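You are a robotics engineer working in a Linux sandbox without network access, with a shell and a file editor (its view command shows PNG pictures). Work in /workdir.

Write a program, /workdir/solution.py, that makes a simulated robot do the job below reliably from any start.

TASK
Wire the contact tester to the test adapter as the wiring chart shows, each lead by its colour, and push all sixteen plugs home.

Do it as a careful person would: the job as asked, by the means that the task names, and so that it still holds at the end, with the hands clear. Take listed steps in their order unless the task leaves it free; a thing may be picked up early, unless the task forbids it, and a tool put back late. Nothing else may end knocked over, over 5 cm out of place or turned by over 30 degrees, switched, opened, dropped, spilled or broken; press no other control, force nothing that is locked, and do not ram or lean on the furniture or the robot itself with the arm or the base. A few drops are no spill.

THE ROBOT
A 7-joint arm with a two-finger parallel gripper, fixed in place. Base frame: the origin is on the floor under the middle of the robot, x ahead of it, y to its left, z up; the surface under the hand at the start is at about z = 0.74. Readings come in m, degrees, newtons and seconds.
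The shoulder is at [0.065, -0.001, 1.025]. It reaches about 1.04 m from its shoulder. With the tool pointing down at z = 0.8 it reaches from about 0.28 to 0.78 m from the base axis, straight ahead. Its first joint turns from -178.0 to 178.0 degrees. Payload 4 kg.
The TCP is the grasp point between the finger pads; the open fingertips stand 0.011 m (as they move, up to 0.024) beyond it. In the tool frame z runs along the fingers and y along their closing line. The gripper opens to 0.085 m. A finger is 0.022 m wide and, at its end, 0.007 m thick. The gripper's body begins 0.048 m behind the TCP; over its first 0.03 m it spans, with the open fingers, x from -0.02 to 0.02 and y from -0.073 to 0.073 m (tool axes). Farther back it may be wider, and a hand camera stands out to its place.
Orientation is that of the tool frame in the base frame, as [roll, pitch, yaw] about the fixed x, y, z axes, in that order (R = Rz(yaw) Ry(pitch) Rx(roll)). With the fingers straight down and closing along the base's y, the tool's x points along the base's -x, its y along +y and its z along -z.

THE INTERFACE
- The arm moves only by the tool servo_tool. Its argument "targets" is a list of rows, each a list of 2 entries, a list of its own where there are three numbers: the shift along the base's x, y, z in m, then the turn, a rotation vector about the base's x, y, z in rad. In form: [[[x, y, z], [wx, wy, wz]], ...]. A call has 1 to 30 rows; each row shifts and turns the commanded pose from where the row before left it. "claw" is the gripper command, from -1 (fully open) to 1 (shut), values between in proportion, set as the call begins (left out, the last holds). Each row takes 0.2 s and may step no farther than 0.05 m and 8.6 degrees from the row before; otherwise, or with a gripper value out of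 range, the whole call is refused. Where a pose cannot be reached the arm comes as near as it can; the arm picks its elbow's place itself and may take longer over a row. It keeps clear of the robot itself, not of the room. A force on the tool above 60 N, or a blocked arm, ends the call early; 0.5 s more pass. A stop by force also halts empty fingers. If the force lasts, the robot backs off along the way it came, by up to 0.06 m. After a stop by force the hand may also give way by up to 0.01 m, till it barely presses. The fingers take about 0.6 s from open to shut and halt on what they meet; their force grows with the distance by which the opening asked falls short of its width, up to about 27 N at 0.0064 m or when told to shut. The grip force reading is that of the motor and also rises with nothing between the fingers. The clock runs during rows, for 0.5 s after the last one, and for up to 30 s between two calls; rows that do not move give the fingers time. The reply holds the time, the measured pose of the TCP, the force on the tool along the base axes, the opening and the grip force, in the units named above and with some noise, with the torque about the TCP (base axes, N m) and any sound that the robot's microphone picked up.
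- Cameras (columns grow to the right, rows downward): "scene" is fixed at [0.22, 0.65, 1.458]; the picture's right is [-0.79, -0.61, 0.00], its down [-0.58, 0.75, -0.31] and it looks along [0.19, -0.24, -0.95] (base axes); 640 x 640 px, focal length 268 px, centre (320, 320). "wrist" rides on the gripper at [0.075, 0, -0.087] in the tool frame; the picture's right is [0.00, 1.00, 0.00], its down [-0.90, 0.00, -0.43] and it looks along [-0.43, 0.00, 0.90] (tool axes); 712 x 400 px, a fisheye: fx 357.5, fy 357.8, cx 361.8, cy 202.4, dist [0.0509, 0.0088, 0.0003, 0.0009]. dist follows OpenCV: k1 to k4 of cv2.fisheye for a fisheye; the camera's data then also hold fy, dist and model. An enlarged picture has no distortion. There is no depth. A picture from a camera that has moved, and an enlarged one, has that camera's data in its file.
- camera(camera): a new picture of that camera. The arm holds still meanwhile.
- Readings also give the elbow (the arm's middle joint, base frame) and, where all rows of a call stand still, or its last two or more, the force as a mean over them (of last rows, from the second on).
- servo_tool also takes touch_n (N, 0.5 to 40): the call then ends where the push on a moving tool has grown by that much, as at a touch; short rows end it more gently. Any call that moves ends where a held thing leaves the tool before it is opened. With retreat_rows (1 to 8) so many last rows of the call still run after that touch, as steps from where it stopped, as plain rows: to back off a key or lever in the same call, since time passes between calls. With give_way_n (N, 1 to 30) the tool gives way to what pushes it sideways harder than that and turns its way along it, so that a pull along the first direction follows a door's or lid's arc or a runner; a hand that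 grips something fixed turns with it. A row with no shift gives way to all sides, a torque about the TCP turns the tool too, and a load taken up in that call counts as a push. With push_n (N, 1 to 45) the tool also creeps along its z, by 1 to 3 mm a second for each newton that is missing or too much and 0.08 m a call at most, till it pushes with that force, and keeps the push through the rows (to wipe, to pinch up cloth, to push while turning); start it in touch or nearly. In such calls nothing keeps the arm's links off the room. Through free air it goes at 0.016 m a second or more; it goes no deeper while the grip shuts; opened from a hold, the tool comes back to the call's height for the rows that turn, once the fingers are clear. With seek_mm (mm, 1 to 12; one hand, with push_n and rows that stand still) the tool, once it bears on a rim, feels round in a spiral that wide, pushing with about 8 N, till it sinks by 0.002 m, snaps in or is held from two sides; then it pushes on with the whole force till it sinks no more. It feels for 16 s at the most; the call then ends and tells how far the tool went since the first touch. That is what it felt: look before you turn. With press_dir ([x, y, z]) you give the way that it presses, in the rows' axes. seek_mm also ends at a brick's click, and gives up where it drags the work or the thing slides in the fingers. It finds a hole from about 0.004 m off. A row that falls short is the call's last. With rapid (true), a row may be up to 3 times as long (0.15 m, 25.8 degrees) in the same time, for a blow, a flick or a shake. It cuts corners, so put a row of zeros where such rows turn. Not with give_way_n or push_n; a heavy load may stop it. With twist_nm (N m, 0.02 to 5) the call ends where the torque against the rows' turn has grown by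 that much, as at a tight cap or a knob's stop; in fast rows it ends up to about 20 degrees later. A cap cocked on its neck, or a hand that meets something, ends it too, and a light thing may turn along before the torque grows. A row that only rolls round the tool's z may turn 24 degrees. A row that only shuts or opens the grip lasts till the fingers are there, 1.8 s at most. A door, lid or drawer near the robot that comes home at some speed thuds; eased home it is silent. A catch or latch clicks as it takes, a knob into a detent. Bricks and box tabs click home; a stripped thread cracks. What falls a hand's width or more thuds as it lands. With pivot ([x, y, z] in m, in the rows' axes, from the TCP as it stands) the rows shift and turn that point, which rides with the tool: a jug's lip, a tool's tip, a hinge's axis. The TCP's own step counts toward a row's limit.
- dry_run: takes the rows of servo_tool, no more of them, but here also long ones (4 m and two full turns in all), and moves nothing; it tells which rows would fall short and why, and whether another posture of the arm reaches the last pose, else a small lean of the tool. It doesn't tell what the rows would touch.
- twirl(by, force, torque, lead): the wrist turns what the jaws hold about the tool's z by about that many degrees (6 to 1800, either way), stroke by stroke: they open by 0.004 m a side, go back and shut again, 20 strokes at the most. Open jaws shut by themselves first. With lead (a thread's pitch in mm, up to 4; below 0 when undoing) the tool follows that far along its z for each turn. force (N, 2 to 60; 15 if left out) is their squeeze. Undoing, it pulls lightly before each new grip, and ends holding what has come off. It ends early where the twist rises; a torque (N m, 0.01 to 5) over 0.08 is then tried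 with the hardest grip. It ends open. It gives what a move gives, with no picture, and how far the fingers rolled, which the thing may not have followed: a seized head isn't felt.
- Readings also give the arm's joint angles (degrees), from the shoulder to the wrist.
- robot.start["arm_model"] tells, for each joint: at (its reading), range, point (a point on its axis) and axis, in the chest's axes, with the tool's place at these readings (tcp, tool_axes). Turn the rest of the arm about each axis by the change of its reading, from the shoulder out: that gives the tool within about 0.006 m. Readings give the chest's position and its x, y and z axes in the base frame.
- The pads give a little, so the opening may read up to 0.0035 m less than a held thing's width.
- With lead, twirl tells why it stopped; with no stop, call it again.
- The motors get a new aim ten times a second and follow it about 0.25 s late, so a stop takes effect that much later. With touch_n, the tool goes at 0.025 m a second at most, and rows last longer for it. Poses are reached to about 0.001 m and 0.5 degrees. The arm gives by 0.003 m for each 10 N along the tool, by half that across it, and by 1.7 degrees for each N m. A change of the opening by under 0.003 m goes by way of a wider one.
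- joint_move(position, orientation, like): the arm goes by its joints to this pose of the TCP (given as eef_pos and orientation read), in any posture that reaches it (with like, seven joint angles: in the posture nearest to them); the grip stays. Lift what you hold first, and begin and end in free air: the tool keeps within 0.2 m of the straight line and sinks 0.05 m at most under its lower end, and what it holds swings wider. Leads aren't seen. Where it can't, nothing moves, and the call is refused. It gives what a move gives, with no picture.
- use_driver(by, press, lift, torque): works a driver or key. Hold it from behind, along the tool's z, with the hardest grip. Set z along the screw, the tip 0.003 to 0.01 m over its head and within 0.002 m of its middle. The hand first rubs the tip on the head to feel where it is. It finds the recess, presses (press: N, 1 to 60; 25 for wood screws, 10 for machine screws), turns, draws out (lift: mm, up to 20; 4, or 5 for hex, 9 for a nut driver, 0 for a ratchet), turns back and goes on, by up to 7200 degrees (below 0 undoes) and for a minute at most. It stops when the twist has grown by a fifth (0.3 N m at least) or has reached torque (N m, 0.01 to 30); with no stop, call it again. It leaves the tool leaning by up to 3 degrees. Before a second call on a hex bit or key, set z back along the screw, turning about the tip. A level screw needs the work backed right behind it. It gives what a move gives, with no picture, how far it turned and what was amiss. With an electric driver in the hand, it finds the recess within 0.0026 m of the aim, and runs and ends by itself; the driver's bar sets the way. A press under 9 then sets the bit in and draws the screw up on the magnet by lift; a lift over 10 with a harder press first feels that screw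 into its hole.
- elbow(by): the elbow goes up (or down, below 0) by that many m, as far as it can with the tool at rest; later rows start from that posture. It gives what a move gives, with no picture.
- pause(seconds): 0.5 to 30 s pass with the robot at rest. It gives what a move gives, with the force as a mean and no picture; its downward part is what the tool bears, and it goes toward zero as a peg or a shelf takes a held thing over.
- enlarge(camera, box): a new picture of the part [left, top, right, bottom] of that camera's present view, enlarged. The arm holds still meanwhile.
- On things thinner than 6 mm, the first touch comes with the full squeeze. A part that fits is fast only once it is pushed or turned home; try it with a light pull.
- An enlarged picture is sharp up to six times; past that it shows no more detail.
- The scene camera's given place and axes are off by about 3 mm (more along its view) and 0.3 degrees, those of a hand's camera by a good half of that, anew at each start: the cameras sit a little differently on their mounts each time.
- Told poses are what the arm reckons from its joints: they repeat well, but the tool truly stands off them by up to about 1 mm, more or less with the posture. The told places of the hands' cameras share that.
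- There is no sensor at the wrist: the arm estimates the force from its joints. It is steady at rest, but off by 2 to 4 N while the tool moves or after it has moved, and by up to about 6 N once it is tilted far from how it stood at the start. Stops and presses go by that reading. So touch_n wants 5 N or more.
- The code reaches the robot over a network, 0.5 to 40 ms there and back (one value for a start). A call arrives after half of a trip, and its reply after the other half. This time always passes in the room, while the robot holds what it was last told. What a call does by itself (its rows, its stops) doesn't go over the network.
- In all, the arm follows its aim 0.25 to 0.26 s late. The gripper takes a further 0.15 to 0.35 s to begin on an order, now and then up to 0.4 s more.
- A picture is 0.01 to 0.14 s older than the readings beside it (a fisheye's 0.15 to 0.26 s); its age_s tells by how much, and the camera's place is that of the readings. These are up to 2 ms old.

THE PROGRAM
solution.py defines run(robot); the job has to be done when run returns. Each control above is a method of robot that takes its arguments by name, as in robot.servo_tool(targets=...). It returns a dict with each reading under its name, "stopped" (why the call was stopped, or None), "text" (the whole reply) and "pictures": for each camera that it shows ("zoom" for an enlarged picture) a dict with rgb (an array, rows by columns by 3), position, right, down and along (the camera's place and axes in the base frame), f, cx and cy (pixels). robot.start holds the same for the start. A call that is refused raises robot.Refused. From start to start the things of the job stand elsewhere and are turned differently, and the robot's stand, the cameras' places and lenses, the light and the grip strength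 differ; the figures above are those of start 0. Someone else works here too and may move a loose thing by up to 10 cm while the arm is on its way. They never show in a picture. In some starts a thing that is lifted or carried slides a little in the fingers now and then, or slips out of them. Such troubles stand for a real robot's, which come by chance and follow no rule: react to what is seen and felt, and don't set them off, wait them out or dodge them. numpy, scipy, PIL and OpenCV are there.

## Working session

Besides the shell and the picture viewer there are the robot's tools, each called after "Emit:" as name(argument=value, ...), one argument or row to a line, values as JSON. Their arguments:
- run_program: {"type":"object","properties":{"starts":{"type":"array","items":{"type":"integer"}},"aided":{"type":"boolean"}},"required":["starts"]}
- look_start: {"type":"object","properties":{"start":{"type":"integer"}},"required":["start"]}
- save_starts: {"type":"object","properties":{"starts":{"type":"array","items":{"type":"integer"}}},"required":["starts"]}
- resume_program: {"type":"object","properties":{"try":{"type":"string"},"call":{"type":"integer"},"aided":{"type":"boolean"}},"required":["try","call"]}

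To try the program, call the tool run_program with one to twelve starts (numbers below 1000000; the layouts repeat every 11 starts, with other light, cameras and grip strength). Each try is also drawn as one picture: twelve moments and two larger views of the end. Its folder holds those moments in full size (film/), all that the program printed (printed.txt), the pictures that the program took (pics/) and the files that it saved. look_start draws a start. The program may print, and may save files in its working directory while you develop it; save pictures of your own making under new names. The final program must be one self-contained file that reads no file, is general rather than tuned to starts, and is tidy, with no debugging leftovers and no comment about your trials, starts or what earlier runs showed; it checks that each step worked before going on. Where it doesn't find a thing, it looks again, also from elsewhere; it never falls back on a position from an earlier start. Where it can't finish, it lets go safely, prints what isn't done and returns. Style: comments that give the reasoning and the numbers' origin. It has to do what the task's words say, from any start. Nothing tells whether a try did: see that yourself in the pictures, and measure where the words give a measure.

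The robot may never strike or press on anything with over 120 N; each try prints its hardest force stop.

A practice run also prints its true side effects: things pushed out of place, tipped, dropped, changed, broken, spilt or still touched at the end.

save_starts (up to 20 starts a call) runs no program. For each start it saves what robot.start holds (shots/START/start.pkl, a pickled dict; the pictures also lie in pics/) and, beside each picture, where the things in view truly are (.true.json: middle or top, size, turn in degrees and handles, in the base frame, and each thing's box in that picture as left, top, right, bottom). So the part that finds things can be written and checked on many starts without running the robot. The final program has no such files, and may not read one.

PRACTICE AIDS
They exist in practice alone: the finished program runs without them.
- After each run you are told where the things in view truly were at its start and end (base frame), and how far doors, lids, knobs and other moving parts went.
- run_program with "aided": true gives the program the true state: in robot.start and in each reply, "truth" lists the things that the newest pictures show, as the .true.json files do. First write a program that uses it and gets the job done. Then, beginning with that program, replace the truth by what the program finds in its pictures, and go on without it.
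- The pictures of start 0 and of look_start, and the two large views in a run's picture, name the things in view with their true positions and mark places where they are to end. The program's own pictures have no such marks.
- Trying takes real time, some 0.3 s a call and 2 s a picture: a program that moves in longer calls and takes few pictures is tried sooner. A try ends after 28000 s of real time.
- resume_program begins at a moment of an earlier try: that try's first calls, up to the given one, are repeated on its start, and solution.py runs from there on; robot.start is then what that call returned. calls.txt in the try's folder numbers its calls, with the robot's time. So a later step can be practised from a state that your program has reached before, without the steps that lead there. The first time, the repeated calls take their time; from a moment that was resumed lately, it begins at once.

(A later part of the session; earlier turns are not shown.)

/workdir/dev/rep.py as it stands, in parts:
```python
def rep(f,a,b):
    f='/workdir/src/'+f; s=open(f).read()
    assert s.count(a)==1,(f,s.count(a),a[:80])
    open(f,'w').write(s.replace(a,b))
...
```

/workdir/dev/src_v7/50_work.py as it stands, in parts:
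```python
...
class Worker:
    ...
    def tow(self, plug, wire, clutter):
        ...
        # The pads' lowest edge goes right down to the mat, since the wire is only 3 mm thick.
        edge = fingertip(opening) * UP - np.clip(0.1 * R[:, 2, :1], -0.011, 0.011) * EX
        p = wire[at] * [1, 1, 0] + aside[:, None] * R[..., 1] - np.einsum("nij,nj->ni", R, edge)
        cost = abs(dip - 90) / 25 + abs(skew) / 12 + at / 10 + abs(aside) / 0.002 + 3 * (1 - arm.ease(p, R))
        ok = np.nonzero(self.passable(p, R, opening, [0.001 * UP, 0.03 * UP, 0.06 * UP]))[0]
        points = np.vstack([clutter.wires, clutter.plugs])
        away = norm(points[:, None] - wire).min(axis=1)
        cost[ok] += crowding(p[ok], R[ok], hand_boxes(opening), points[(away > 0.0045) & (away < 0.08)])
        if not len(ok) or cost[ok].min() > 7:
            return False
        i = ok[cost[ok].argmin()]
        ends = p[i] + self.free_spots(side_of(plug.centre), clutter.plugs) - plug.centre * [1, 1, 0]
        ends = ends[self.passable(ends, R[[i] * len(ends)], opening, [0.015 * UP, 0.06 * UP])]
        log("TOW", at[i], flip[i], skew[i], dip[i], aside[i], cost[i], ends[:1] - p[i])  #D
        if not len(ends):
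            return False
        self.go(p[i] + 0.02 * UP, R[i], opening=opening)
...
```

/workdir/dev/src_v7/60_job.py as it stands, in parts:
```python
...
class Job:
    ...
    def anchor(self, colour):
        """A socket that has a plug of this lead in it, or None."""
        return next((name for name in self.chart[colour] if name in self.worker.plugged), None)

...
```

```bash
cd /workdir && sed -n 361,720p src/50_work.py
```

```text
        socket `anchor` reaches there. A hard grip would stick and jump."""
        arm, held = self.arm, self.held
        self.swivels += 1
        if abs(pitch_of(held)) > STEEPEST_PITCH or self.swivels > 3:
            raise Trouble("the plug has to be put down and taken anew")
        walls = [(x, into) for x, into in [(TESTER[0], EX), (ADAPTER[3], -EX)]
                 if anchor is None or abs(x - SOCKETS[anchor][0]) < LEAD_REACH - 0.06]
        x, into = min(walls, key=lambda wall: abs(wall[0] - arm.pose[0][0]))
        facing = 1 if pitch_of(held) > WORK_PITCH else -1      # is the camera toward the wall?
        # The plug turns about a point some 4 mm behind the middle of what the pads cover.
        pivot = held.at(-0.004)
        pitch = np.linspace(pitch_of(held), WORK_PITCH, 11)
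        # Its slope from upright: over 70 degrees it would slide, under 18 its body would touch.
        slope = np.linspace(np.interp(facing * pitch[0], (18, 55, 75, 90), (18, 55, 55, 70)), 18, 11)
        heading = heading_of(facing * into)
        R = tool_axes(heading + 0 * pitch, 90 + pitch - facing * slope)
        tips = pivot + (PIN_END + 0.004) * pitched(pitch)
        # The arm gives 1 mm for each newton. Without that allowance the tip slides up the wall.
        give = np.interp(np.arange(11), (0, 2, 5, 10), (0.003, 0.006, 0.005, 0.0015))[:, None] * into
        p = np.array([x, 0, 0.030]) + give - np.einsum("nij,nj->ni", R, tips)

        def cost(y):
            q = p + y * EY
            ease, boxes = arm.ease(q, R).min(), hand_boxes(arm.opening)
            return (abs(y - arm.pose[0][1]) / 0.06 + 2 * (1 - ease) + 100 * (ease < 0)
                    + 100 * (clearance(q - 0.004 * into, R, arm.opening).min() < 0)
                    + 10 * crowding(q, R, boxes, self.standing()).max()
                    + np.sqrt(crowding(q, R, boxes, self.arches()).max()))

        y = min(np.arange(-0.11, 0.075, 0.011), key=cost)
        log("  swivel", y, cost(y), pitch[0])  #D
        p += y * EY
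        near = (x * EX - self.pin_tip()) @ into > 0 and abs(y - self.pin_tip()[1]) < 0.12
        if anchor and ((self.pin_tip() - x * EX) @ into > 0.05 or abs(wrap(heading - self.heading())) > 60):
            self.arc(p[0] + (OVER_WIRES - 0.03) * UP - 0.05 * into, R[0], anchor)
        self.go(p[0] - 0.016 * into, R[0], 0.065 if near else OVER_WIRES, tips[0], step=0.02)
        self.expect_plug()
        arm.grip(LIGHT_GRIP)
        arm.follow(arm.path([(p[0], R[0])], step=0.005) + list(zip(p[1:], R[1:])), rest=1)
        q, Q = arm.pose
        gap = (x * EX - q - Q @ pivot) @ into - 0.001
        axis = into * gap - UP * np.sqrt(max((PIN_END + 0.004) ** 2 - gap ** 2, 0))
        axis = unit(axis @ Q * [1, 0, 1])
        self.held = Plug(pivot + 0.004 * axis, axis)
        log("  swivelled", (q - p[-1]) * 1000, arm.force, pitch_of(self.held), arm.opening)  #D
        arm.grip(0)
        arm.travel([(p[-1] - 0.016 * into, R[-1]), (p[-1] - 0.03 * into + 0.025 * UP, R[-1])], step=0.015)
        if arm.opening > 0.016:     # the light grip was a hard one then
            raise Trouble("the plug is held by its edges")
        self.check_held(1.2)

    def straight(self):
        """Does the held plug point along the fingers, and stand far enough out of them?"""
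        return -6 < pitch_of(self.held) < 27 and self.held.centre[2] > 0.012

    def straighten(self, anchor):
        while not self.straight():
            self.swivel(anchor)

    def free_spots(self, side, *taken):
        """Places near the middle of a side of the mat, first those farthest from the other leads and
        from the points in `taken`."""
        shifts = np.column_stack(grid([0, 0.02, 0.04], np.arange(-0.06, 0.081, 0.01), [0]))
        spots = side - 0.02 * EY + shifts * [np.sign(side[0] - PANEL_MIDDLE[0]), 1, 1]
        crowd = ramp(norm(spots[:, None] - np.vstack([self.lying, *taken])), 0.055, 0.02).sum(axis=1)
        return spots[np.argsort(crowd / 10 + norm(shifts) / 0.03)]

    def haul(self, twin, side):
        """Lifts the whole lead by the held plug, straight up over the place of its twin, and lays
        that on the open mat, about at the place returned. Left alone, a twin is dragged against a
        box or the chart. The hand leaves toward the robot, so the twin's pin points away from it."""
        arm, tail = self.arm, self.held.at(TAIL_END)
        inward, rest = np.sign(PANEL_MIDDLE[0] - side[0]) * EX, self.free_spots(side)[0]
        spot = rest - 0.03 * inward + 0.055 * EY    # it topples, and its wire draws it, that far
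        over = np.array([twin[0], np.clip(twin[1], -0.12, 0.11), 0])    # away from edge and chart
        top = LEAD_HANG + (OVER_WIRES if (twin - side) @ inward > 0.1 else 0.04)
        places = np.array([over + 0.28 * UP, over + top * UP, spot + top * UP,
                           spot + (LEAD_HANG - 0.01) * UP,
                           spot + 0.06 * inward - 0.10 * EY + (LEAD_HANG - 0.10) * UP,
                           spot + 0.13 * inward - 0.11 * EY + 0.24 * UP])
        R = tool_axes(*grid(np.arange(0, 181, 15.0), np.arange(20, 91, 10.0)))
        ease = np.min([arm.ease(place - R @ tail, R) for place in places], axis=0)
        # High up, a hand that points across the arm drives the elbow down.
        askew = np.max([abs(arm.posture(place - R @ tail, R)[1][4]) for place in places], axis=0)
        R = R[np.argmax(3 * np.minimum(ease, 0.7) - askew / 30 - 0.5 * norm(turn_of(R @ arm.aim[1].T)))]
        log("  haul", over, rest, top, ease.max(), R[:, 2])  #D
        p, Q = arm.aim
        stations = [arm.within_reach(p + UP * max(0, 0.2 - p[2]), np.zeros(3), Q)]
        stations += [arm.within_reach(place, tail, R) for place in places]
        with contextlib.suppress(Snag):
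            arm.travel(stations[:4], step=0.02, rest=4, feel=True)      # the twin stops swinging
            shot(arm)  #D
            arm.travel(stations[4:], step=0.015)
        return rest

    def put_down(self, side):
        """Lays the held plug on the mat, as level as the hand can hold it."""
        arm, held = self.arm, self.held
        R = tool_axes(*grid(np.arange(-180, 180, 15.0), np.arange(45, 136, 10.0)))
        ends = [held.at(PIN_END), held.at(TAIL_END)] + [fingertip(0) * UP + x * EX for x in (-0.011, 0.011)]
        lowest = np.min([(R @ end)[:, 2] for end in ends] + [(R @ held.centre)[:, 2] - BODY_SIDE], axis=0)
        p = self.free_spots(side)[0] - (R @ held.centre) * [1, 1, 0] + (0.003 - lowest[:, None]) * UP
        cost = (3 * abs((R @ held.axis)[:, 2]) + self.roll_to(p, R) / 45 + 100 * (arm.ease(p, R) < 0.1)
                + 100 * (clearance(p, R, PICK_OPENING) < 0.001))
        i = cost.argmin()
        self.go(p[i] + 0.02 * UP, R[i], point=held.at(PIN_END), step=0.02)
        arm.move(p[i], step=0.004, touch_n=6)

    def let_go(self, opening=PICK_OPENING):
        """Opens the fingers and draws them straight up out of the wires. If one hangs on the hand,
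        it goes down again and rolls out from under it."""
        arm, self.held = self.arm, None
        if abs(arm.opening - opening) > 0.002:
            arm.grip(opening)
        p, R = arm.aim
        p = p - 0.02 * R[:, 2]
        over, high = (p + UP * max(0, z - p[2]) for z in (OVER_WIRES, WIRES_TAUT))
        for roll in (0, 70, -70, 140, -140):
            Q = turn(np.radians(roll) * UP) @ R
            stations = [(p, R), (over, R)]
            if roll:
                stations = [(over, arm.aim[1]), arm.within_reach(over, np.zeros(3), Q)]
            stations.append(arm.within_reach(high, np.zeros(3), Q))
            with contextlib.suppress(Snag):
                return arm.travel(stations, step=0.015, rest=0, feel=True)

    # ----- plugging in -----

    def plan_stance(self, name, held, anchor, entry=0.0):
        """Tool axes with a held plug upright over a socket, and room for the hand `entry` farther
        ahead too. The wire leaves the hand at the back, so that should be toward the lead's other
        end, in socket `anchor` or on the mat; the camera should look past the standing plugs."""
        arm = self.arm
        heading = np.arange(-180, 180, 5.0)
        trailing = heading_of(SOCKETS[name] - (SOCKETS[anchor] if anchor else side_of(SOCKETS[name])))
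        R = tool_axes(heading, np.full_like(heading, 90 + pitch_of(held)))
        p = SOCKETS[name] - R @ held.at(BODY_HALF)
        ahead = p + entry * level(heading)
        ease = np.minimum(arm.ease(p, R), arm.ease(ahead + 0.11 * UP, R))
        boxes, standing = hand_boxes(PICK_OPENING), self.standing()
        standing = standing[norm((standing - SOCKETS[name])[:, :2]) > 0.01]
        sight = (0.01, -0.012, -0.06, 0.06, 0.012, 0.06)
        cost = (3 * (1 - ease) + (wrap(heading - trailing) / 60) ** 2 + 100 * (ease < 0)
                + 100 * (clearance(ahead + 0.015 * UP, R, PICK_OPENING) < 0.005)
                + 5 * np.maximum(crowding(p, R, boxes, standing), crowding(ahead, R, boxes, standing))
                + 0.3 * np.sqrt(crowding(p, R, boxes, standing + 0.03 * UP))
                + 0.6 * np.sqrt(crowding(p, R, sight, np.vstack([standing, standing + 0.03 * UP]))))
        for miss in self.misses:
            cost += 5 * (norm(p - miss.p) < 0.02) * (norm(turn_of(R @ miss.R.T)) < 0.7)
        i = cost.argmin()
        log("  stance", name, heading[i], ease[i], cost[i])  #D
        return R[i]

    def arc(self, p, R, anchor):
        """Goes to a pose over the wires in a high arc round the lead's other plug, so that no slack
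        trails through the standing plugs. The hand rolls at the top, where the wire hangs below it
        and can't get over a knuckle or the camera."""
        arm, tail = self.arm, self.held.at(TAIL_END)
        q, Q = arm.aim
        start = q + Q @ tail
        places = np.linspace(start, p + R @ tail, 7)[[0, 0, 1, 2, 3, 4, 5]]
        away = norm((places - SOCKETS[anchor])[:, :2])
        rise = np.sqrt(np.maximum(LEAD_REACH ** 2 - away ** 2, 0.1 ** 2))
        places[:, 2] = PANEL_Z + BODY_HALF - TAIL_END + rise
        places[:2, 2] = np.maximum((0.1, 0.17), start[2])
        top = 2 + rise[2:].argmax()
        stations = ([arm.within_reach(place, tail, Q) for place in places[:top + 1]]
                    + [arm.within_reach(place, tail, R) for place in places[top:]])
        try:
            arm.travel(stations + [(p, R)], tail, step=0.02, feel=True)
        except Snag:    # the straight way needs less slack
            self.go(p, R, point=self.held.at(PIN_END), step=0.02)

    def carry(self, name, anchor):
        """Brings the pin over a socket."""
        R, tip = self.plan_stance(name, self.held, anchor), self.held.at(PIN_END)
        p = SOCKETS[name] + (OVER_WIRES - PANEL_Z) * UP - R @ tip
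        if anchor:
            self.arc(p, R, anchor)
        else:
            self.go(p, R, point=tip, step=0.02)
        self.expect_plug()

    def pin_tip(self):
        p, R = self.arm.pose
        return p + R @ self.held.at(PIN_END)

    def heading(self):
        return heading_of(self.arm.aim[1][:, 0])

    def upright(self, spot, held=None):
        """The tool pose, at its present heading, with the plug upright and its tip at a spot."""
        held = held or self.held
        R = tool_axes(self.heading(), 90 + pitch_of(held))
        return spot - R @ held.at(PIN_END), R

    def peck(self, spot):
        """Lowers the pin on a spot till it meets something; returns the height of its tip."""
        arm = self.arm
        p, R = self.upright(spot + 0.008 * UP)
        if self.pin_tip()[2] < PANEL_Z + 0.003:
            arm.move(np.append(arm.aim[0][:2], p[2]), step=0.008)
        arm.move(p, R, step=0.006)
        # Friction in the joints leaves the arm a millimetre or two off, so it corrects on the way.
        for _ in range(2):
            arm.move(arm.aim[0] - 0.7 * (self.pin_tip() - spot) * [1, 1, 0] - 0.002 * UP)
        error = (self.pin_tip() - spot) * [1, 1, 0]
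        arm.move(arm.aim[0] - 0.7 * error - 0.022 * UP, step=0.0025, touch_n=8)
        log("  peck", (error * 1000).round(1), ((self.pin_tip() - spot) * 1000).round(1), arm.force.round(1), bool(arm.reply["stopped"]))  #D
        return self.pin_tip()[2]

    def find_hole(self, name, rake):
        """Gets the pin a few millimetres into a socket, after raking wires away by `rake` (if None,
        only where one is seen). Returns the socket's place as seen from here, or None."""
        arm, socket = self.arm, SOCKETS[name]
        arm.move(*self.upright(socket + 0.016 * UP), step=0.015, rest=2)
        view = self.check_held(0.6, 270)
        if not self.straight():
            return None
        px = find_ring(view, socket, 0.004)
        if px is not None:
            socket = view.at_height(px, PANEL_Z)
        log("  ring", None if px is None else ((socket - SOCKETS[name]) * 1000).round(1))  #D
        ahead, aside = level(self.heading()), level(self.heading() + 90)
        # A touch beside the hole tells how far the tip really is from the camera.
        floor = self.peck(socket + 0.006 * aside)
        if not arm.reply["stopped"]:
            return None
        sight = unit(self.held.at(PIN_END) - arm.mount[0])
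        if abs(floor - PANEL_Z - 0.003) > 0.001:        # else it may stand on a wire
            shift = sight * (FLOOR_Z - floor) / (arm.pose[1] @ sight)[2]
            self.held = Plug(self.held.centre + shift, self.held.axis)
        if rake or (rake is None and wire_across(view, socket)):
            self.rake(socket, rake or 0.02)
        for a, b in [(0, 0), (1, 0), (-1, 0), (0, 1), (0, -1), (2, 0), (-2, 0)]:
            if self.peck(socket + 0.0025 * (a * ahead + b * aside)) < PANEL_Z - 0.004:
                return socket
        return None

    def rake(self, socket, reach):
        """Pushes wires away from a socket with the pin, so that the plug won't pinch them."""
        arm = self.arm
        arm.move(np.append(arm.aim[0][:2], self.upright(socket + 0.006 * UP)[0][2]), step=0.006)
        places = [socket + 0.006 * UP, socket + 0.0015 * UP]
        for way in (reach * EY, -reach * EY, 0.014 * EX, -0.014 * EX):    # the neighbours are near in x
            places += [socket + 0.005 * unit(way) + 0.0008 * UP, socket + way + 0.0008 * UP, places[1]]
        arm.follow(arm.path([self.upright(place) for place in places], step=0.008))
        log("  rake", reach)  #D

    def sidestep(self, socket, way):
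        """Brings the held plug back over a socket from one side. A wire that hangs in the air there
        then slides along its flank, instead of being pressed down under it."""
        places = socket + np.array([0.08 * UP, 0.08 * UP + way, 0.008 * UP + way, 0.008 * UP])
        self.arm.travel([self.upright(place) for place in places], step=0.015, feel=True)

    def push(self):
        """Pushes the held plug the rest of the way. Returns whether it was heard to snap and went
        as deep as its pin is long."""
        arm = self.arm
        # It takes about 17 N, for which the arm gives 5 to 10 mm.
        rest = PIN_LENGTH - (PANEL_Z - self.pin_tip()[2])
        arm.move(arm.pose[0] - (rest + 0.013) * UP, step=0.003, touch_n=24)
        log("  push", ((self.pin_tip()[2] - PANEL_Z) * 1000).round(1), arm.force.round(1), arm.heard, bool(arm.reply["stopped"]), arm.opening, arm.reply["finger_force"])  #D
        home = "snap" in arm.heard and self.pin_tip()[2] < PANEL_Z - PIN_LENGTH + 0.0005
        arm.unload()
        return home

    def press(self, name, socket):
        """Presses on the shoulders of a standing plug, where the fingers can't slide. Starts and
        ends with open fingers round the plug."""
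        arm = self.arm
        home = socket + (2 * BODY_HALF + fingertip(0.009)) * UP
        arm.move(home + 0.016 * UP, tool_axes(self.heading(), 90.0), step=0.01)
        arm.grip(0.009)     # the tail's root is that thick
        arm.move(home - 0.018 * UP, step=0.003, touch_n=30)
        log("  press", ((arm.pose[0] - home) * 1000).round(1), arm.force.round(1), arm.heard, bool(arm.reply["stopped"]), arm.opening)  #D
        if arm.pose[0][2] < home[2] - 0.004:
            del self.plugged[name]
            raise Trouble(f"no plug stands in socket {name}")
        arm.move(arm.pose[0] + 0.003 * UP)
        arm.grip(PICK_OPENING)
        arm.move(*self.upright(socket - PIN_LENGTH * UP, STANDING_HOLD), step=0.008)

    def stands_proud(self, socket):
        """Does a picture from between the open fingers show a gap under the plug?"""
        profile, _ = seat_profile(self.arm.look(socket + BODY_HALF * UP, 220), socket, 0.0015)
        log("  seat", GAPS[profile.argmax()] * 1000, profile.max(), profile[GAPS < HOME_GAP].max(), _, seat_profile.last * 1000)  #D
        flush = profile[GAPS < HOME_GAP / 2].max()
        return GAPS[profile.argmax()] > HOME_GAP and profile.max() > max(0.4, flush + 0.02)

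    def insert(self, colour, name, anchor, rake=None):
        """Brings the held plug to a socket and pushes it home. It snaps even with a wire pinched
        under it, so a picture decides; then it is drawn out again and the wire raked away."""
        for attempt in range(5):
            self.expect_plug()
            self.straighten(anchor)
            if norm((self.pin_tip() - SOCKETS[name]) * [1, 1, 0.3]) > 0.02:
                self.carry(name, anchor)
            socket = self.find_hole(name, rake)
            if socket is None:
                rake = 0    # raking may be what shifted the plug in the fingers
                continue
            felt_home = self.push()
            if not felt_home and self.pin_tip()[2] > PANEL_Z - PIN_LENGTH / 2:
                continue        # the plug gave way in the fingers, and wouldn't stand by itself
            self.arm.grip(PICK_OPENING)
            self.plugged[name], self.held = colour, None
            if not felt_home or self.stands_proud(socket):
                self.press(name, socket)
                if attempt < 4 and self.stands_proud(socket):
                    self.unplug(name)
                    self.sidestep(socket, 0.033 * EY * (-1) ** attempt)     # half way to the other row
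                    rake = 0.025 + 0.004 * attempt
                    continue
            self.let_go()
            self.arm.look(SOCKETS[name], 300)  #D
            log("RESULT", colour, name, "home")  #D
            return
        raise Trouble("the pin didn't find its socket")

    def straddle(self, name):
        """Puts the open fingers round a standing plug. They go down shut beside it and open only
        there, so that no wire that arches over the plug gets between them."""
        arm, entry = self.arm, 0.021    # half a finger's and half a plug's width, with some play
        R = self.plan_stance(name, STANDING_HOLD, None, entry)
        p = SOCKETS[name] - R @ STANDING_HOLD.at(BODY_HALF)
        beside = p + entry * unit(R[:, 0] * [1, 1, 0])
        self.go(beside + 0.08 * UP, R, opening=0)
        arm.move(beside + 0.004 * UP, step=0.008, touch_n=SNAG_N)
        arm.grip(PICK_OPENING)
        arm.move(p, step=0.005, touch_n=SNAG_N)
        log("  straddle", (arm.pose[0] - p) * 1000)  #D
        if norm(arm.pose[0] - p) > 0.006:
            self.misses.append(Grasp(0, p, R, 0))
            raise Trouble(f"the fingers can't get at socket {name}")

    def unplug(self, name):
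        """Draws out the standing plug that is between the open fingers."""
        arm = self.arm
        arm.grip(0)
        log("  unplug", arm.opening)  #D
        if arm.opening < 0.012:
            del self.plugged[name]
        self.expect_plug()
        del self.plugged[name]
        self.held = Plug(SOCKETS[name] + BODY_HALF * UP, -UP).gripped(*arm.pose)
        self.swivels, popped = 0, arm.popped
        arm.move(arm.aim[0] + 0.03 * UP, step=0.004, touch_n=30)
        arm.popped = popped     # this one was meant
        log("  unplugged", arm.heard, arm.force, arm.opening)  #D
```

```bash
cd /workdir && cat src/60_job.py src/90_dev.py; cat dev/e0.py; cat dev/ev.sh dev/lg.sh dev/rep.py
```

```text
# ---------------------------------------------------------------------------
# The job
# ---------------------------------------------------------------------------
MOST_STEPS = 18                             # for one plug; then it gives up on that lead
ALL_STEPS, MOST_INSPECTIONS = 90, 10        # for the whole job
Choice = collections.namedtuple("Choice", "cost plug grasp clutter views")


class Job:
    def __init__(self, robot):
        self.robot = robot
        self.mishaps = Trouble, robot.Refused
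        self.arm = Arm(robot)
        self.worker = Worker(self.arm)
        self.chart = {}         # colour: its two sockets
        self.sides = {}         # colour: the side on which the lead was last seen
        self.problems = {}      # colour: the latest mishap with that lead
        self.doubtful = []      # sockets whose plugs the last inspection didn't see home
        self.steps = collections.Counter()      # colour: the steps spent on that lead's next plug
        self.urgent = None      # the colour of a lead that is in another one's way
        self.strained = set()   # sockets whose wire was tugged since their plug went in

    def find_bench(self):
        scene, start = self.robot.start["pictures"]["scene"], self.arm.pose_base
        for _ in range(3):
            try:
                return calibrate(self.arm, scene)
            except self.mishaps:
                # Back out of the scene camera's way, for a new picture.
                self.arm.travel([self.arm.to_bench(*start)])
                scene = self.robot.camera(camera="scene")["pictures"]["scene"]
        raise Trouble("the tester and the adapter weren't found")

    def survey(self, *where):
        """Like the worker's survey, but with a second go; no views if the arm can't get there."""
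        for _ in range(2):
            with contextlib.suppress(*self.mishaps):
                return self.worker.survey(*where)
            log("TROUBLE survey")  #D
        return []

    def study_chart(self):
        """Reads the chart from one place after another, till two readings agree."""
        middle, readings = CHART_CORNER + CHART_WIDTH / 2 * EX + 0.15 * CHART_UP, []
        for sight, distance in [((0, 1, -1.4), 0.42), ((0, 1, -0.9), 0.45), ((0.3, 1, -0.7), 0.5)]:
            for view in self.survey(middle, sight, distance, EX):
                with contextlib.suppress(Trouble):
                    readings.append(read_chart(view))
                    if readings.count(readings[-1]) == 2:
                        return readings[-1]
        raise Trouble("the chart can't be read")

    def prepare(self):
        self.find_bench()
        self.chart = self.study_chart()
        log(self.chart)  #D
        surveys = [self.survey(side) for side in SIDES]
        for colour in self.chart:
            found = [views and find_plugs(views, colour)[:2] for views in surveys]
            self.sides[colour] = SIDES[np.argmax([sum(plug.score ** 4 for plug in plugs) for plugs in found])]

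    # ----- one lead -----

    def anchor(self, colour):
        """A socket that has a plug of this lead in it, or None."""
        return next((name for name in self.chart[colour] if name in self.worker.plugged), None)

    def open_leads(self):
        return [colour for colour, names in self.chart.items()
                if self.steps[colour] < MOST_STEPS and not set(names) <= set(self.worker.plugged)]

    def lead_on(self, colour, views):
        """An unfinished lead that lies across this one, or None. Shadows can pass for black wire."""
        shown = all if colour == "black" else any
        return next((other for other in self.open_leads() if other != colour
                     and shown(lies_on(view, other, colour) for view in views)), None)

    def is_loose_plug(self, plug, colour, views):
        # Plugs in plain sight score over 0.7. On the boxes and the chart, look-alikes reach
        # about 0.62, and dark gaps more.
        limit = (0.5 if in_the_open(plug.centre) else 0.64) + 0.12 * (colour == "black")
        standing = any(norm(plug.centre - SOCKETS[name] - 0.02 * UP) < 0.015 for name in self.worker.plugged)
        on_chart = plug.centre[1] > CHART_CORNER[1] and plug.centre[2] > PANEL_Z
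        return not (standing or on_chart) and (plug.score > limit or plainly_outlined(views, plug))

    def search(self, colour):
        """Looks in one place after another; yields the loose plugs of a colour where it sees any."""
        side, lying = self.sides[colour], []
        outward = np.sign(side[0] - PANEL_MIDDLE[0]) * EX
        places = [(side, -UP), (side + 0.08 * outward + 0.13 * EY, -UP),
                  (PANEL_MIDDLE + 0.1 * outward, -UP), (PANEL_MIDDLE - 0.1 * outward, -UP),
                  (side - 0.12 * EY, (0, 0.5, -1)), (SIDES.sum(axis=0) - side, -UP)]
        for views in filter(None, itertools.starmap(self.survey, places)):
            lying.append(lying_points(views, set(PAINTS) - {colour}))
            self.worker.lying = np.vstack(lying)
            plugs = [plug for plug in find_plugs(views, colour) if self.is_loose_plug(plug, colour, views)]
            log(colour, "x", plugs)  #D
            if plugs:
                yield plugs, views

    def options(self, colour):
        """A Choice for each loose plug seen, the best first. It looks till it has a good one."""
        choices, anchor = [], self.anchor(colour)
        for plugs, views in self.search(colour):
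            clutter = Clutter(views)
            for plug in plugs[:1 if anchor else 2]:
                plug = sharpen_plug(views, plug) if plug.axis[2] else plug
                grasp = self.worker.plan_grasp(colour, plug, clutter)
                cost = grasp.cost if grasp else 100 + norm(plug.centre - self.arm.shoulder)
                cost += 20 * (not in_the_open(plug.centre)) + 60 * max(0.7 - plug.score, 0)
                choices.append(Choice(cost, plug, grasp, clutter, views))
            if any(choice.cost < 20 for choice in choices) or (anchor and plugs[0].score > 0.72):
                break
        return sorted(choices, key=lambda choice: choice.cost)

    def shift(self, colour, choices):
        """Moves one of these plugs to where it is easier to take. Returns whether it did."""
        worker = self.worker
        return (any(worker.tow(c.plug, trace_wire(c.views, colour, c.plug), c.clutter) for c in choices)
                or worker.roll_clear(choices[0].plug, choices[0].clutter)
                or any(worker.sweep(c.plug, c.clutter) for c in choices))

    def fish(self, colour, place):
        """Fetches a plug that the fingers can't get at onto the open mat, by its plugged twin."""
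        worker, anchor = self.worker, self.anchor(colour)
        log("FISH", colour, anchor, place)  #D
        self.sides[colour] = side_of(SOCKETS[anchor])
        worker.straddle(anchor)
        worker.unplug(anchor)
        worker.haul(place, self.sides[colour])
        worker.insert(colour, anchor, None)

    def advance(self, colour):
        """One step toward having both plugs of a lead in. A plug takes one step if all goes well;
        after more, now and then another means is tried than the one that seems best."""
        self.steps[colour] += 1
        worker, step, anchor = self.worker, self.steps[colour], self.anchor(colour)
        choices = self.options(colour)
        best = choices[0] if choices else None
        # A lead that lies across this one would be carried along and fall between the boxes.
        self.urgent = self.lead_on(colour, best.views) if best and anchor and step < 5 else None
        if self.urgent:
            log("UNDER", self.urgent)  #D
            return
        # Grasps that cost over 7 are far askew, shallow or crowded, and often lose the plug.
        if best and step % 3 and (best.grasp is None or best.grasp.cost > 7) and self.shift(colour, choices[:2]):
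            return
        if anchor and (not best or best.cost > (100, 26)[step % 2] or step % 4 == 0):
            self.fish(colour, best.plug.centre if best else SOCKETS[anchor])
            return
        if not best or best.grasp is None:
            raise Trouble(f"no {colour} plug can be taken")
        _, plug, grasp, clutter, views = best
        self.sides[colour] = side = side_of(SOCKETS[anchor] if anchor else plug.centre)
        worker.pick(colour, plug, grasp, clutter, views)
        if not anchor:
            twin = max((other.plug for other in choices if norm(other.plug.centre - plug.centre) > 0.011),
                       key=score_of, default=None)
            # A twin that may lie among the standing plugs is lifted out before anything drags it.
            place = twin.centre if twin and in_the_open(twin.centre) else worker.haul((twin or plug).centre, side)
            if twin and in_the_open(twin.at(-LOOP)) and self.lead_on(colour, views):
                place = twin.at(-LOOP)      # it is drawn out under the other lead, which stays down
            worker.straighten(None)
            worker.haul(place, side)
        name = min(set(self.chart[colour]) - {anchor}, key=lambda name: abs(SOCKETS[name][0] - side[0]))
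        worker.insert(colour, name, anchor)
        worker.misses.clear()
        self.steps[colour] = 0

    def recover(self, colour, mishap):
        """Empties the hand after a mishap, putting a plug down on the mat if it can."""
        worker, self.problems[colour] = self.worker, mishap
        log("TROUBLE", mishap)  #D
        shot(self.arm)  #D
        with contextlib.suppress(*self.mishaps):
            if worker.held is not None:
                worker.expect_plug()
                worker.put_down(self.sides[colour])
        with contextlib.suppress(*self.mishaps):
            worker.let_go()

    # ----- all of them -----

    def inspect(self):
        """The sockets whose plugs can't be seen home from any of several sides, with the gaps under
        them. From this far a gap is good to about 0.5 mm, so a reading over that calls for more views."""
        plugged, views, gaps = self.worker.plugged, [], {}
        for names, inward in [("12345678", EX), ("ABCDEFGH", -EX)]:
            names = [name for name in names if name in plugged]
            for sight in (0.4 * EY + 0.8 * inward, EY - 0.2 * inward, 0.4 * EY - 0.8 * inward):
                if not names:
                    break
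                middle = np.mean([SOCKETS[name] for name in names], axis=0)
                views += self.survey(middle + 0.02 * UP, sight - UP, 0.25, 0 * EX)
                gaps.update({name: standing_gap(views, SOCKETS[name], plugged[name]) for name in names})
                log("inspect", {k: round(gaps[k] * 1000, 2) for k in names})  #D
                names = [name for name in names if gaps[name] > 0.0006]
        return {name: gap for name, gap in gaps.items() if gap > 0.0009 or name in self.strained}

    def make_sure(self, name, gap):
        """Presses a doubtful plug and looks at it closely. Returns whether that was all it needed.
        A gap that was plain from afar has to be gone at the next inspection, else the plug is set anew."""
        worker, socket, colour = self.worker, SOCKETS[name], self.worker.plugged[name]
        plain = 0.0016 < gap < np.inf
        log("INSPECT", name)  #D
        self.strained.discard(name)
        try:
            twin = next(other for other in self.chart[colour] if other != name)
            R = tool_axes(heading_of(worker.plan_stance(name, STANDING_HOLD, twin)[:, 0]), 90.0)
            worker.go(np.append(socket[:2], OVER_WIRES + fingertip(0)), R, opening=PICK_OPENING)
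            worker.press(name, socket)
            if not (worker.stands_proud(socket) or (plain and name in self.doubtful)):
                worker.let_go()
                return not plain
            worker.unplug(name)
            worker.insert(colour, name, self.anchor(colour), rake=0.025)
        except self.mishaps as mishap:
            self.recover(colour, mishap)
        return False

    def wire(self):
        """Connects the leads, those with the most slack first so that it lies under the others. Work
        on one lead can pull at another, so all are inspected and mended when a plug is heard to
        pop out, and at the end."""
        def rank(colour):       # a stubborn lead waits for the others after every six steps
            span = norm(np.subtract(*map(SOCKETS.get, self.chart[colour])))
            return self.steps[colour] // 6, span.round(3)

        count = itertools.count()
        for _ in range(MOST_INSPECTIONS):
            while self.open_leads() and not self.arm.popped and next(count) < ALL_STEPS:
                colour, self.urgent = self.urgent or min(self.open_leads(), key=rank), None
                anchor, tugs = self.anchor(colour), self.arm.tugs
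                try:
                    self.advance(colour)
                except self.mishaps as mishap:
                    self.recover(colour, mishap)
                if anchor and self.arm.tugs > tugs:
                    self.strained.add(anchor)
                if overdue(self.arm): return  #D
            self.arm.popped = False
            self.doubtful = [name for name, gap in self.inspect().items() if not self.make_sure(name, gap)]
            if not (self.open_leads() or self.doubtful or self.arm.popped):
                break

    def undone(self):
        return [name for name in SOCKETS if name in self.doubtful or name not in self.worker.plugged]

    def stand_clear(self):
        with contextlib.suppress(*self.mishaps):
            self.worker.let_go()
            self.worker.go(*self.arm.viewpoint(PANEL_MIDDLE, 0.4, tool_axes(90.0, 65.0), above=9),
                           opening=FULL_OPENING)
            self.arm.look(PANEL_MIDDLE, 300); log("panel")  #D


def run(robot):
    job = Job(robot)
    try:
        job.prepare()
        job.wire()
    except job.mishaps as mishap:
        print(f"Stopped: {mishap}")
    if job.chart:
        job.stand_clear()
    undone = job.undone()
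    print(f"Not done: sockets {', '.join(undone)}" if undone else "All sixteen plugs are home.")
    for colour, problem in job.problems.items():
        if set(job.chart[colour]) & set(undone):
            print(f"The {colour} lead: {problem}")


import time as _time, pickle as _pickle
np.set_printoptions(precision=4, suppress=True, linewidth=200, legacy="1.25")
_T0 = _time.time(); _ARM = [None]; _N = [0]; _VIEWS = []
def log(*a):
    arm = _ARM[0]
    a = [round(float(x), 4) if isinstance(x, (float, np.floating)) else x for x in a]
    with open("log.txt", "a") as f:
        print("[%d %.0f/%.0f]" % (_N[0], arm.reply.get("time_s", 0) if arm else 0, _time.time() - _T0), *a, file=f)
def dump(name, *a):
    _pickle.dump(a, open(name + ".pkl", "wb"))
class _Count:
    def __init__(s, r): s._r = r; s.start = r.start; s.Refused = r.Refused
    def __getattr__(s, k):
        def f(**kw):
            _N[0] += 1
            r = getattr(s._r, k)(**kw)
            s.truth = r.get("truth")
            if r.get("stopped") and "as much as was asked" not in r["stopped"]: log("STOP", r["stopped"][:200])
            if "would fall short" in r: log("DRY", r["text"][:200])
            odd = [l for l in r["text"].splitlines() if l.split(":")[0] not in r and k == "servo_tool" and not l.startswith("stopped")]
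            if odd: log("ODD", str(odd)[:250])
            if r.get("heard"): log("HEARD", r["heard"])
            return r
        return f
_look = Arm.look
def _look2(self, target, size=400):
    v = _look(self, target, size)
    v.n = _N[0]
    with open("views.pkl", "ab") as f:
        _pickle.dump(dict(n=_N[0], f=v.f, cx=v.centre[0], cy=v.centre[1], place=v.place, axes=v.axes, tool=v.tool, opening=v.opening, truth=self.robot.truth, origin=self.origin, frame=self.frame, sum=int(v.rgb.sum())), f)
    return v
Arm.look = _look2
_init = Arm.__init__
def _init2(self, robot):
    _init(self, _Count(robot)); _ARM[0] = self
    log("wall", _time.strftime("%H:%M:%S"))
Arm.__init__ = _init2
def overdue(arm): return arm.reply["time_s"] > 3100
def shot(arm, half=90):
    if not hasattr(arm, "scene"): arm.scene = arm.robot.camera(camera="scene")["pictures"]["scene"]
    px = np.clip(View(arm.scene, *told_pose(arm.scene)).pixel(np.append(arm.pose_base[0][:2], 0.37 + arm.pose_base[0][2] / 2)), half, 640 - half)
    r = arm.robot.enlarge(camera="scene", box=[int(px[0] - half), int(px[1] - half), int(px[0] + half), int(px[1] + half)])
    cv2.imwrite("shot_%04d.jpg" % _N[0], r["pictures"]["zoom"]["rgb"][..., ::-1])
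#!/bin/bash
# brief events of runs
for r in "$@"; do echo "== $r"; grep " x \[\|  close\|haul\|TROUBLE\|RESULT\|SWEEP\|TOW\|pinched\|ROLL\|FISH\|UNDER\|TUG\|HEARD.*\(thud\|pop\)\|INSPECT\|CONTORT" /workdir/runs/$r/log.txt | grep -v "  close" | sed 's/Plug//g; s/  */ /g; s/\/[0-9]*\]/]/; s/\.\([0-9][0-9][0-9]\)[0-9]*/.\1/g' | sed 's/\(haul [^]]*\]\).*/\1/' | cut -c1-${W:-120}; done
#!/bin/bash
# lg.sh run from to [exclude]
awk -v a=$2 -v b=$3 '/^\[/{n=substr($1,2)+0; if(n>=a&&n<=b) print}' /workdir/runs/*$1/log.txt | grep -v "${4:-zzzz}" | cut -c1-${W:-170}
def rep(f,a,b):
    f='/workdir/src/'+f; s=open(f).read()
    assert s.count(a)==1,(f,s.count(a),a[:80])
    open(f,'w').write(s.replace(a,b))
def between(f,a,z,b):
    "replaces from a up to (not including) z"
    f='/workdir/src/'+f; s=open(f).read()
    assert s.count(a)==1,(f,s.count(a),a[:80])
    i=s.index(a); j=s.index(z,i+1) if z else len(s)
    open(f,'w').write(s[:i]+b+s[j:])
```

```bash
cd /workdir/dev && cat > ed40.py <<'EOF'
from rep import *
rep('50_work.py','cost[ok].min() > 7:','cost[ok].min() > 8.5:')
rep('60_job.py','''        choices, anchor = [], self.anchor(colour)
''','''        choices, loose = [], 1 if self.anchor(colour) else 2
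''')
rep('60_job.py','plugs[:1 if anchor else 2]:','plugs[:loose]:')
rep('60_job.py','or (anchor and plugs[0].score > 0.72):','or sum(plug.score > 0.72 for plug in plugs) >= loose:')
rep('60_job.py','It looks till it has a good one."""','It looks till it has a good one, or all."""')
EOF
python3 ed40.py && cd .. && dev/mk.sh dev/e0.py
```

```text
(no output)
```

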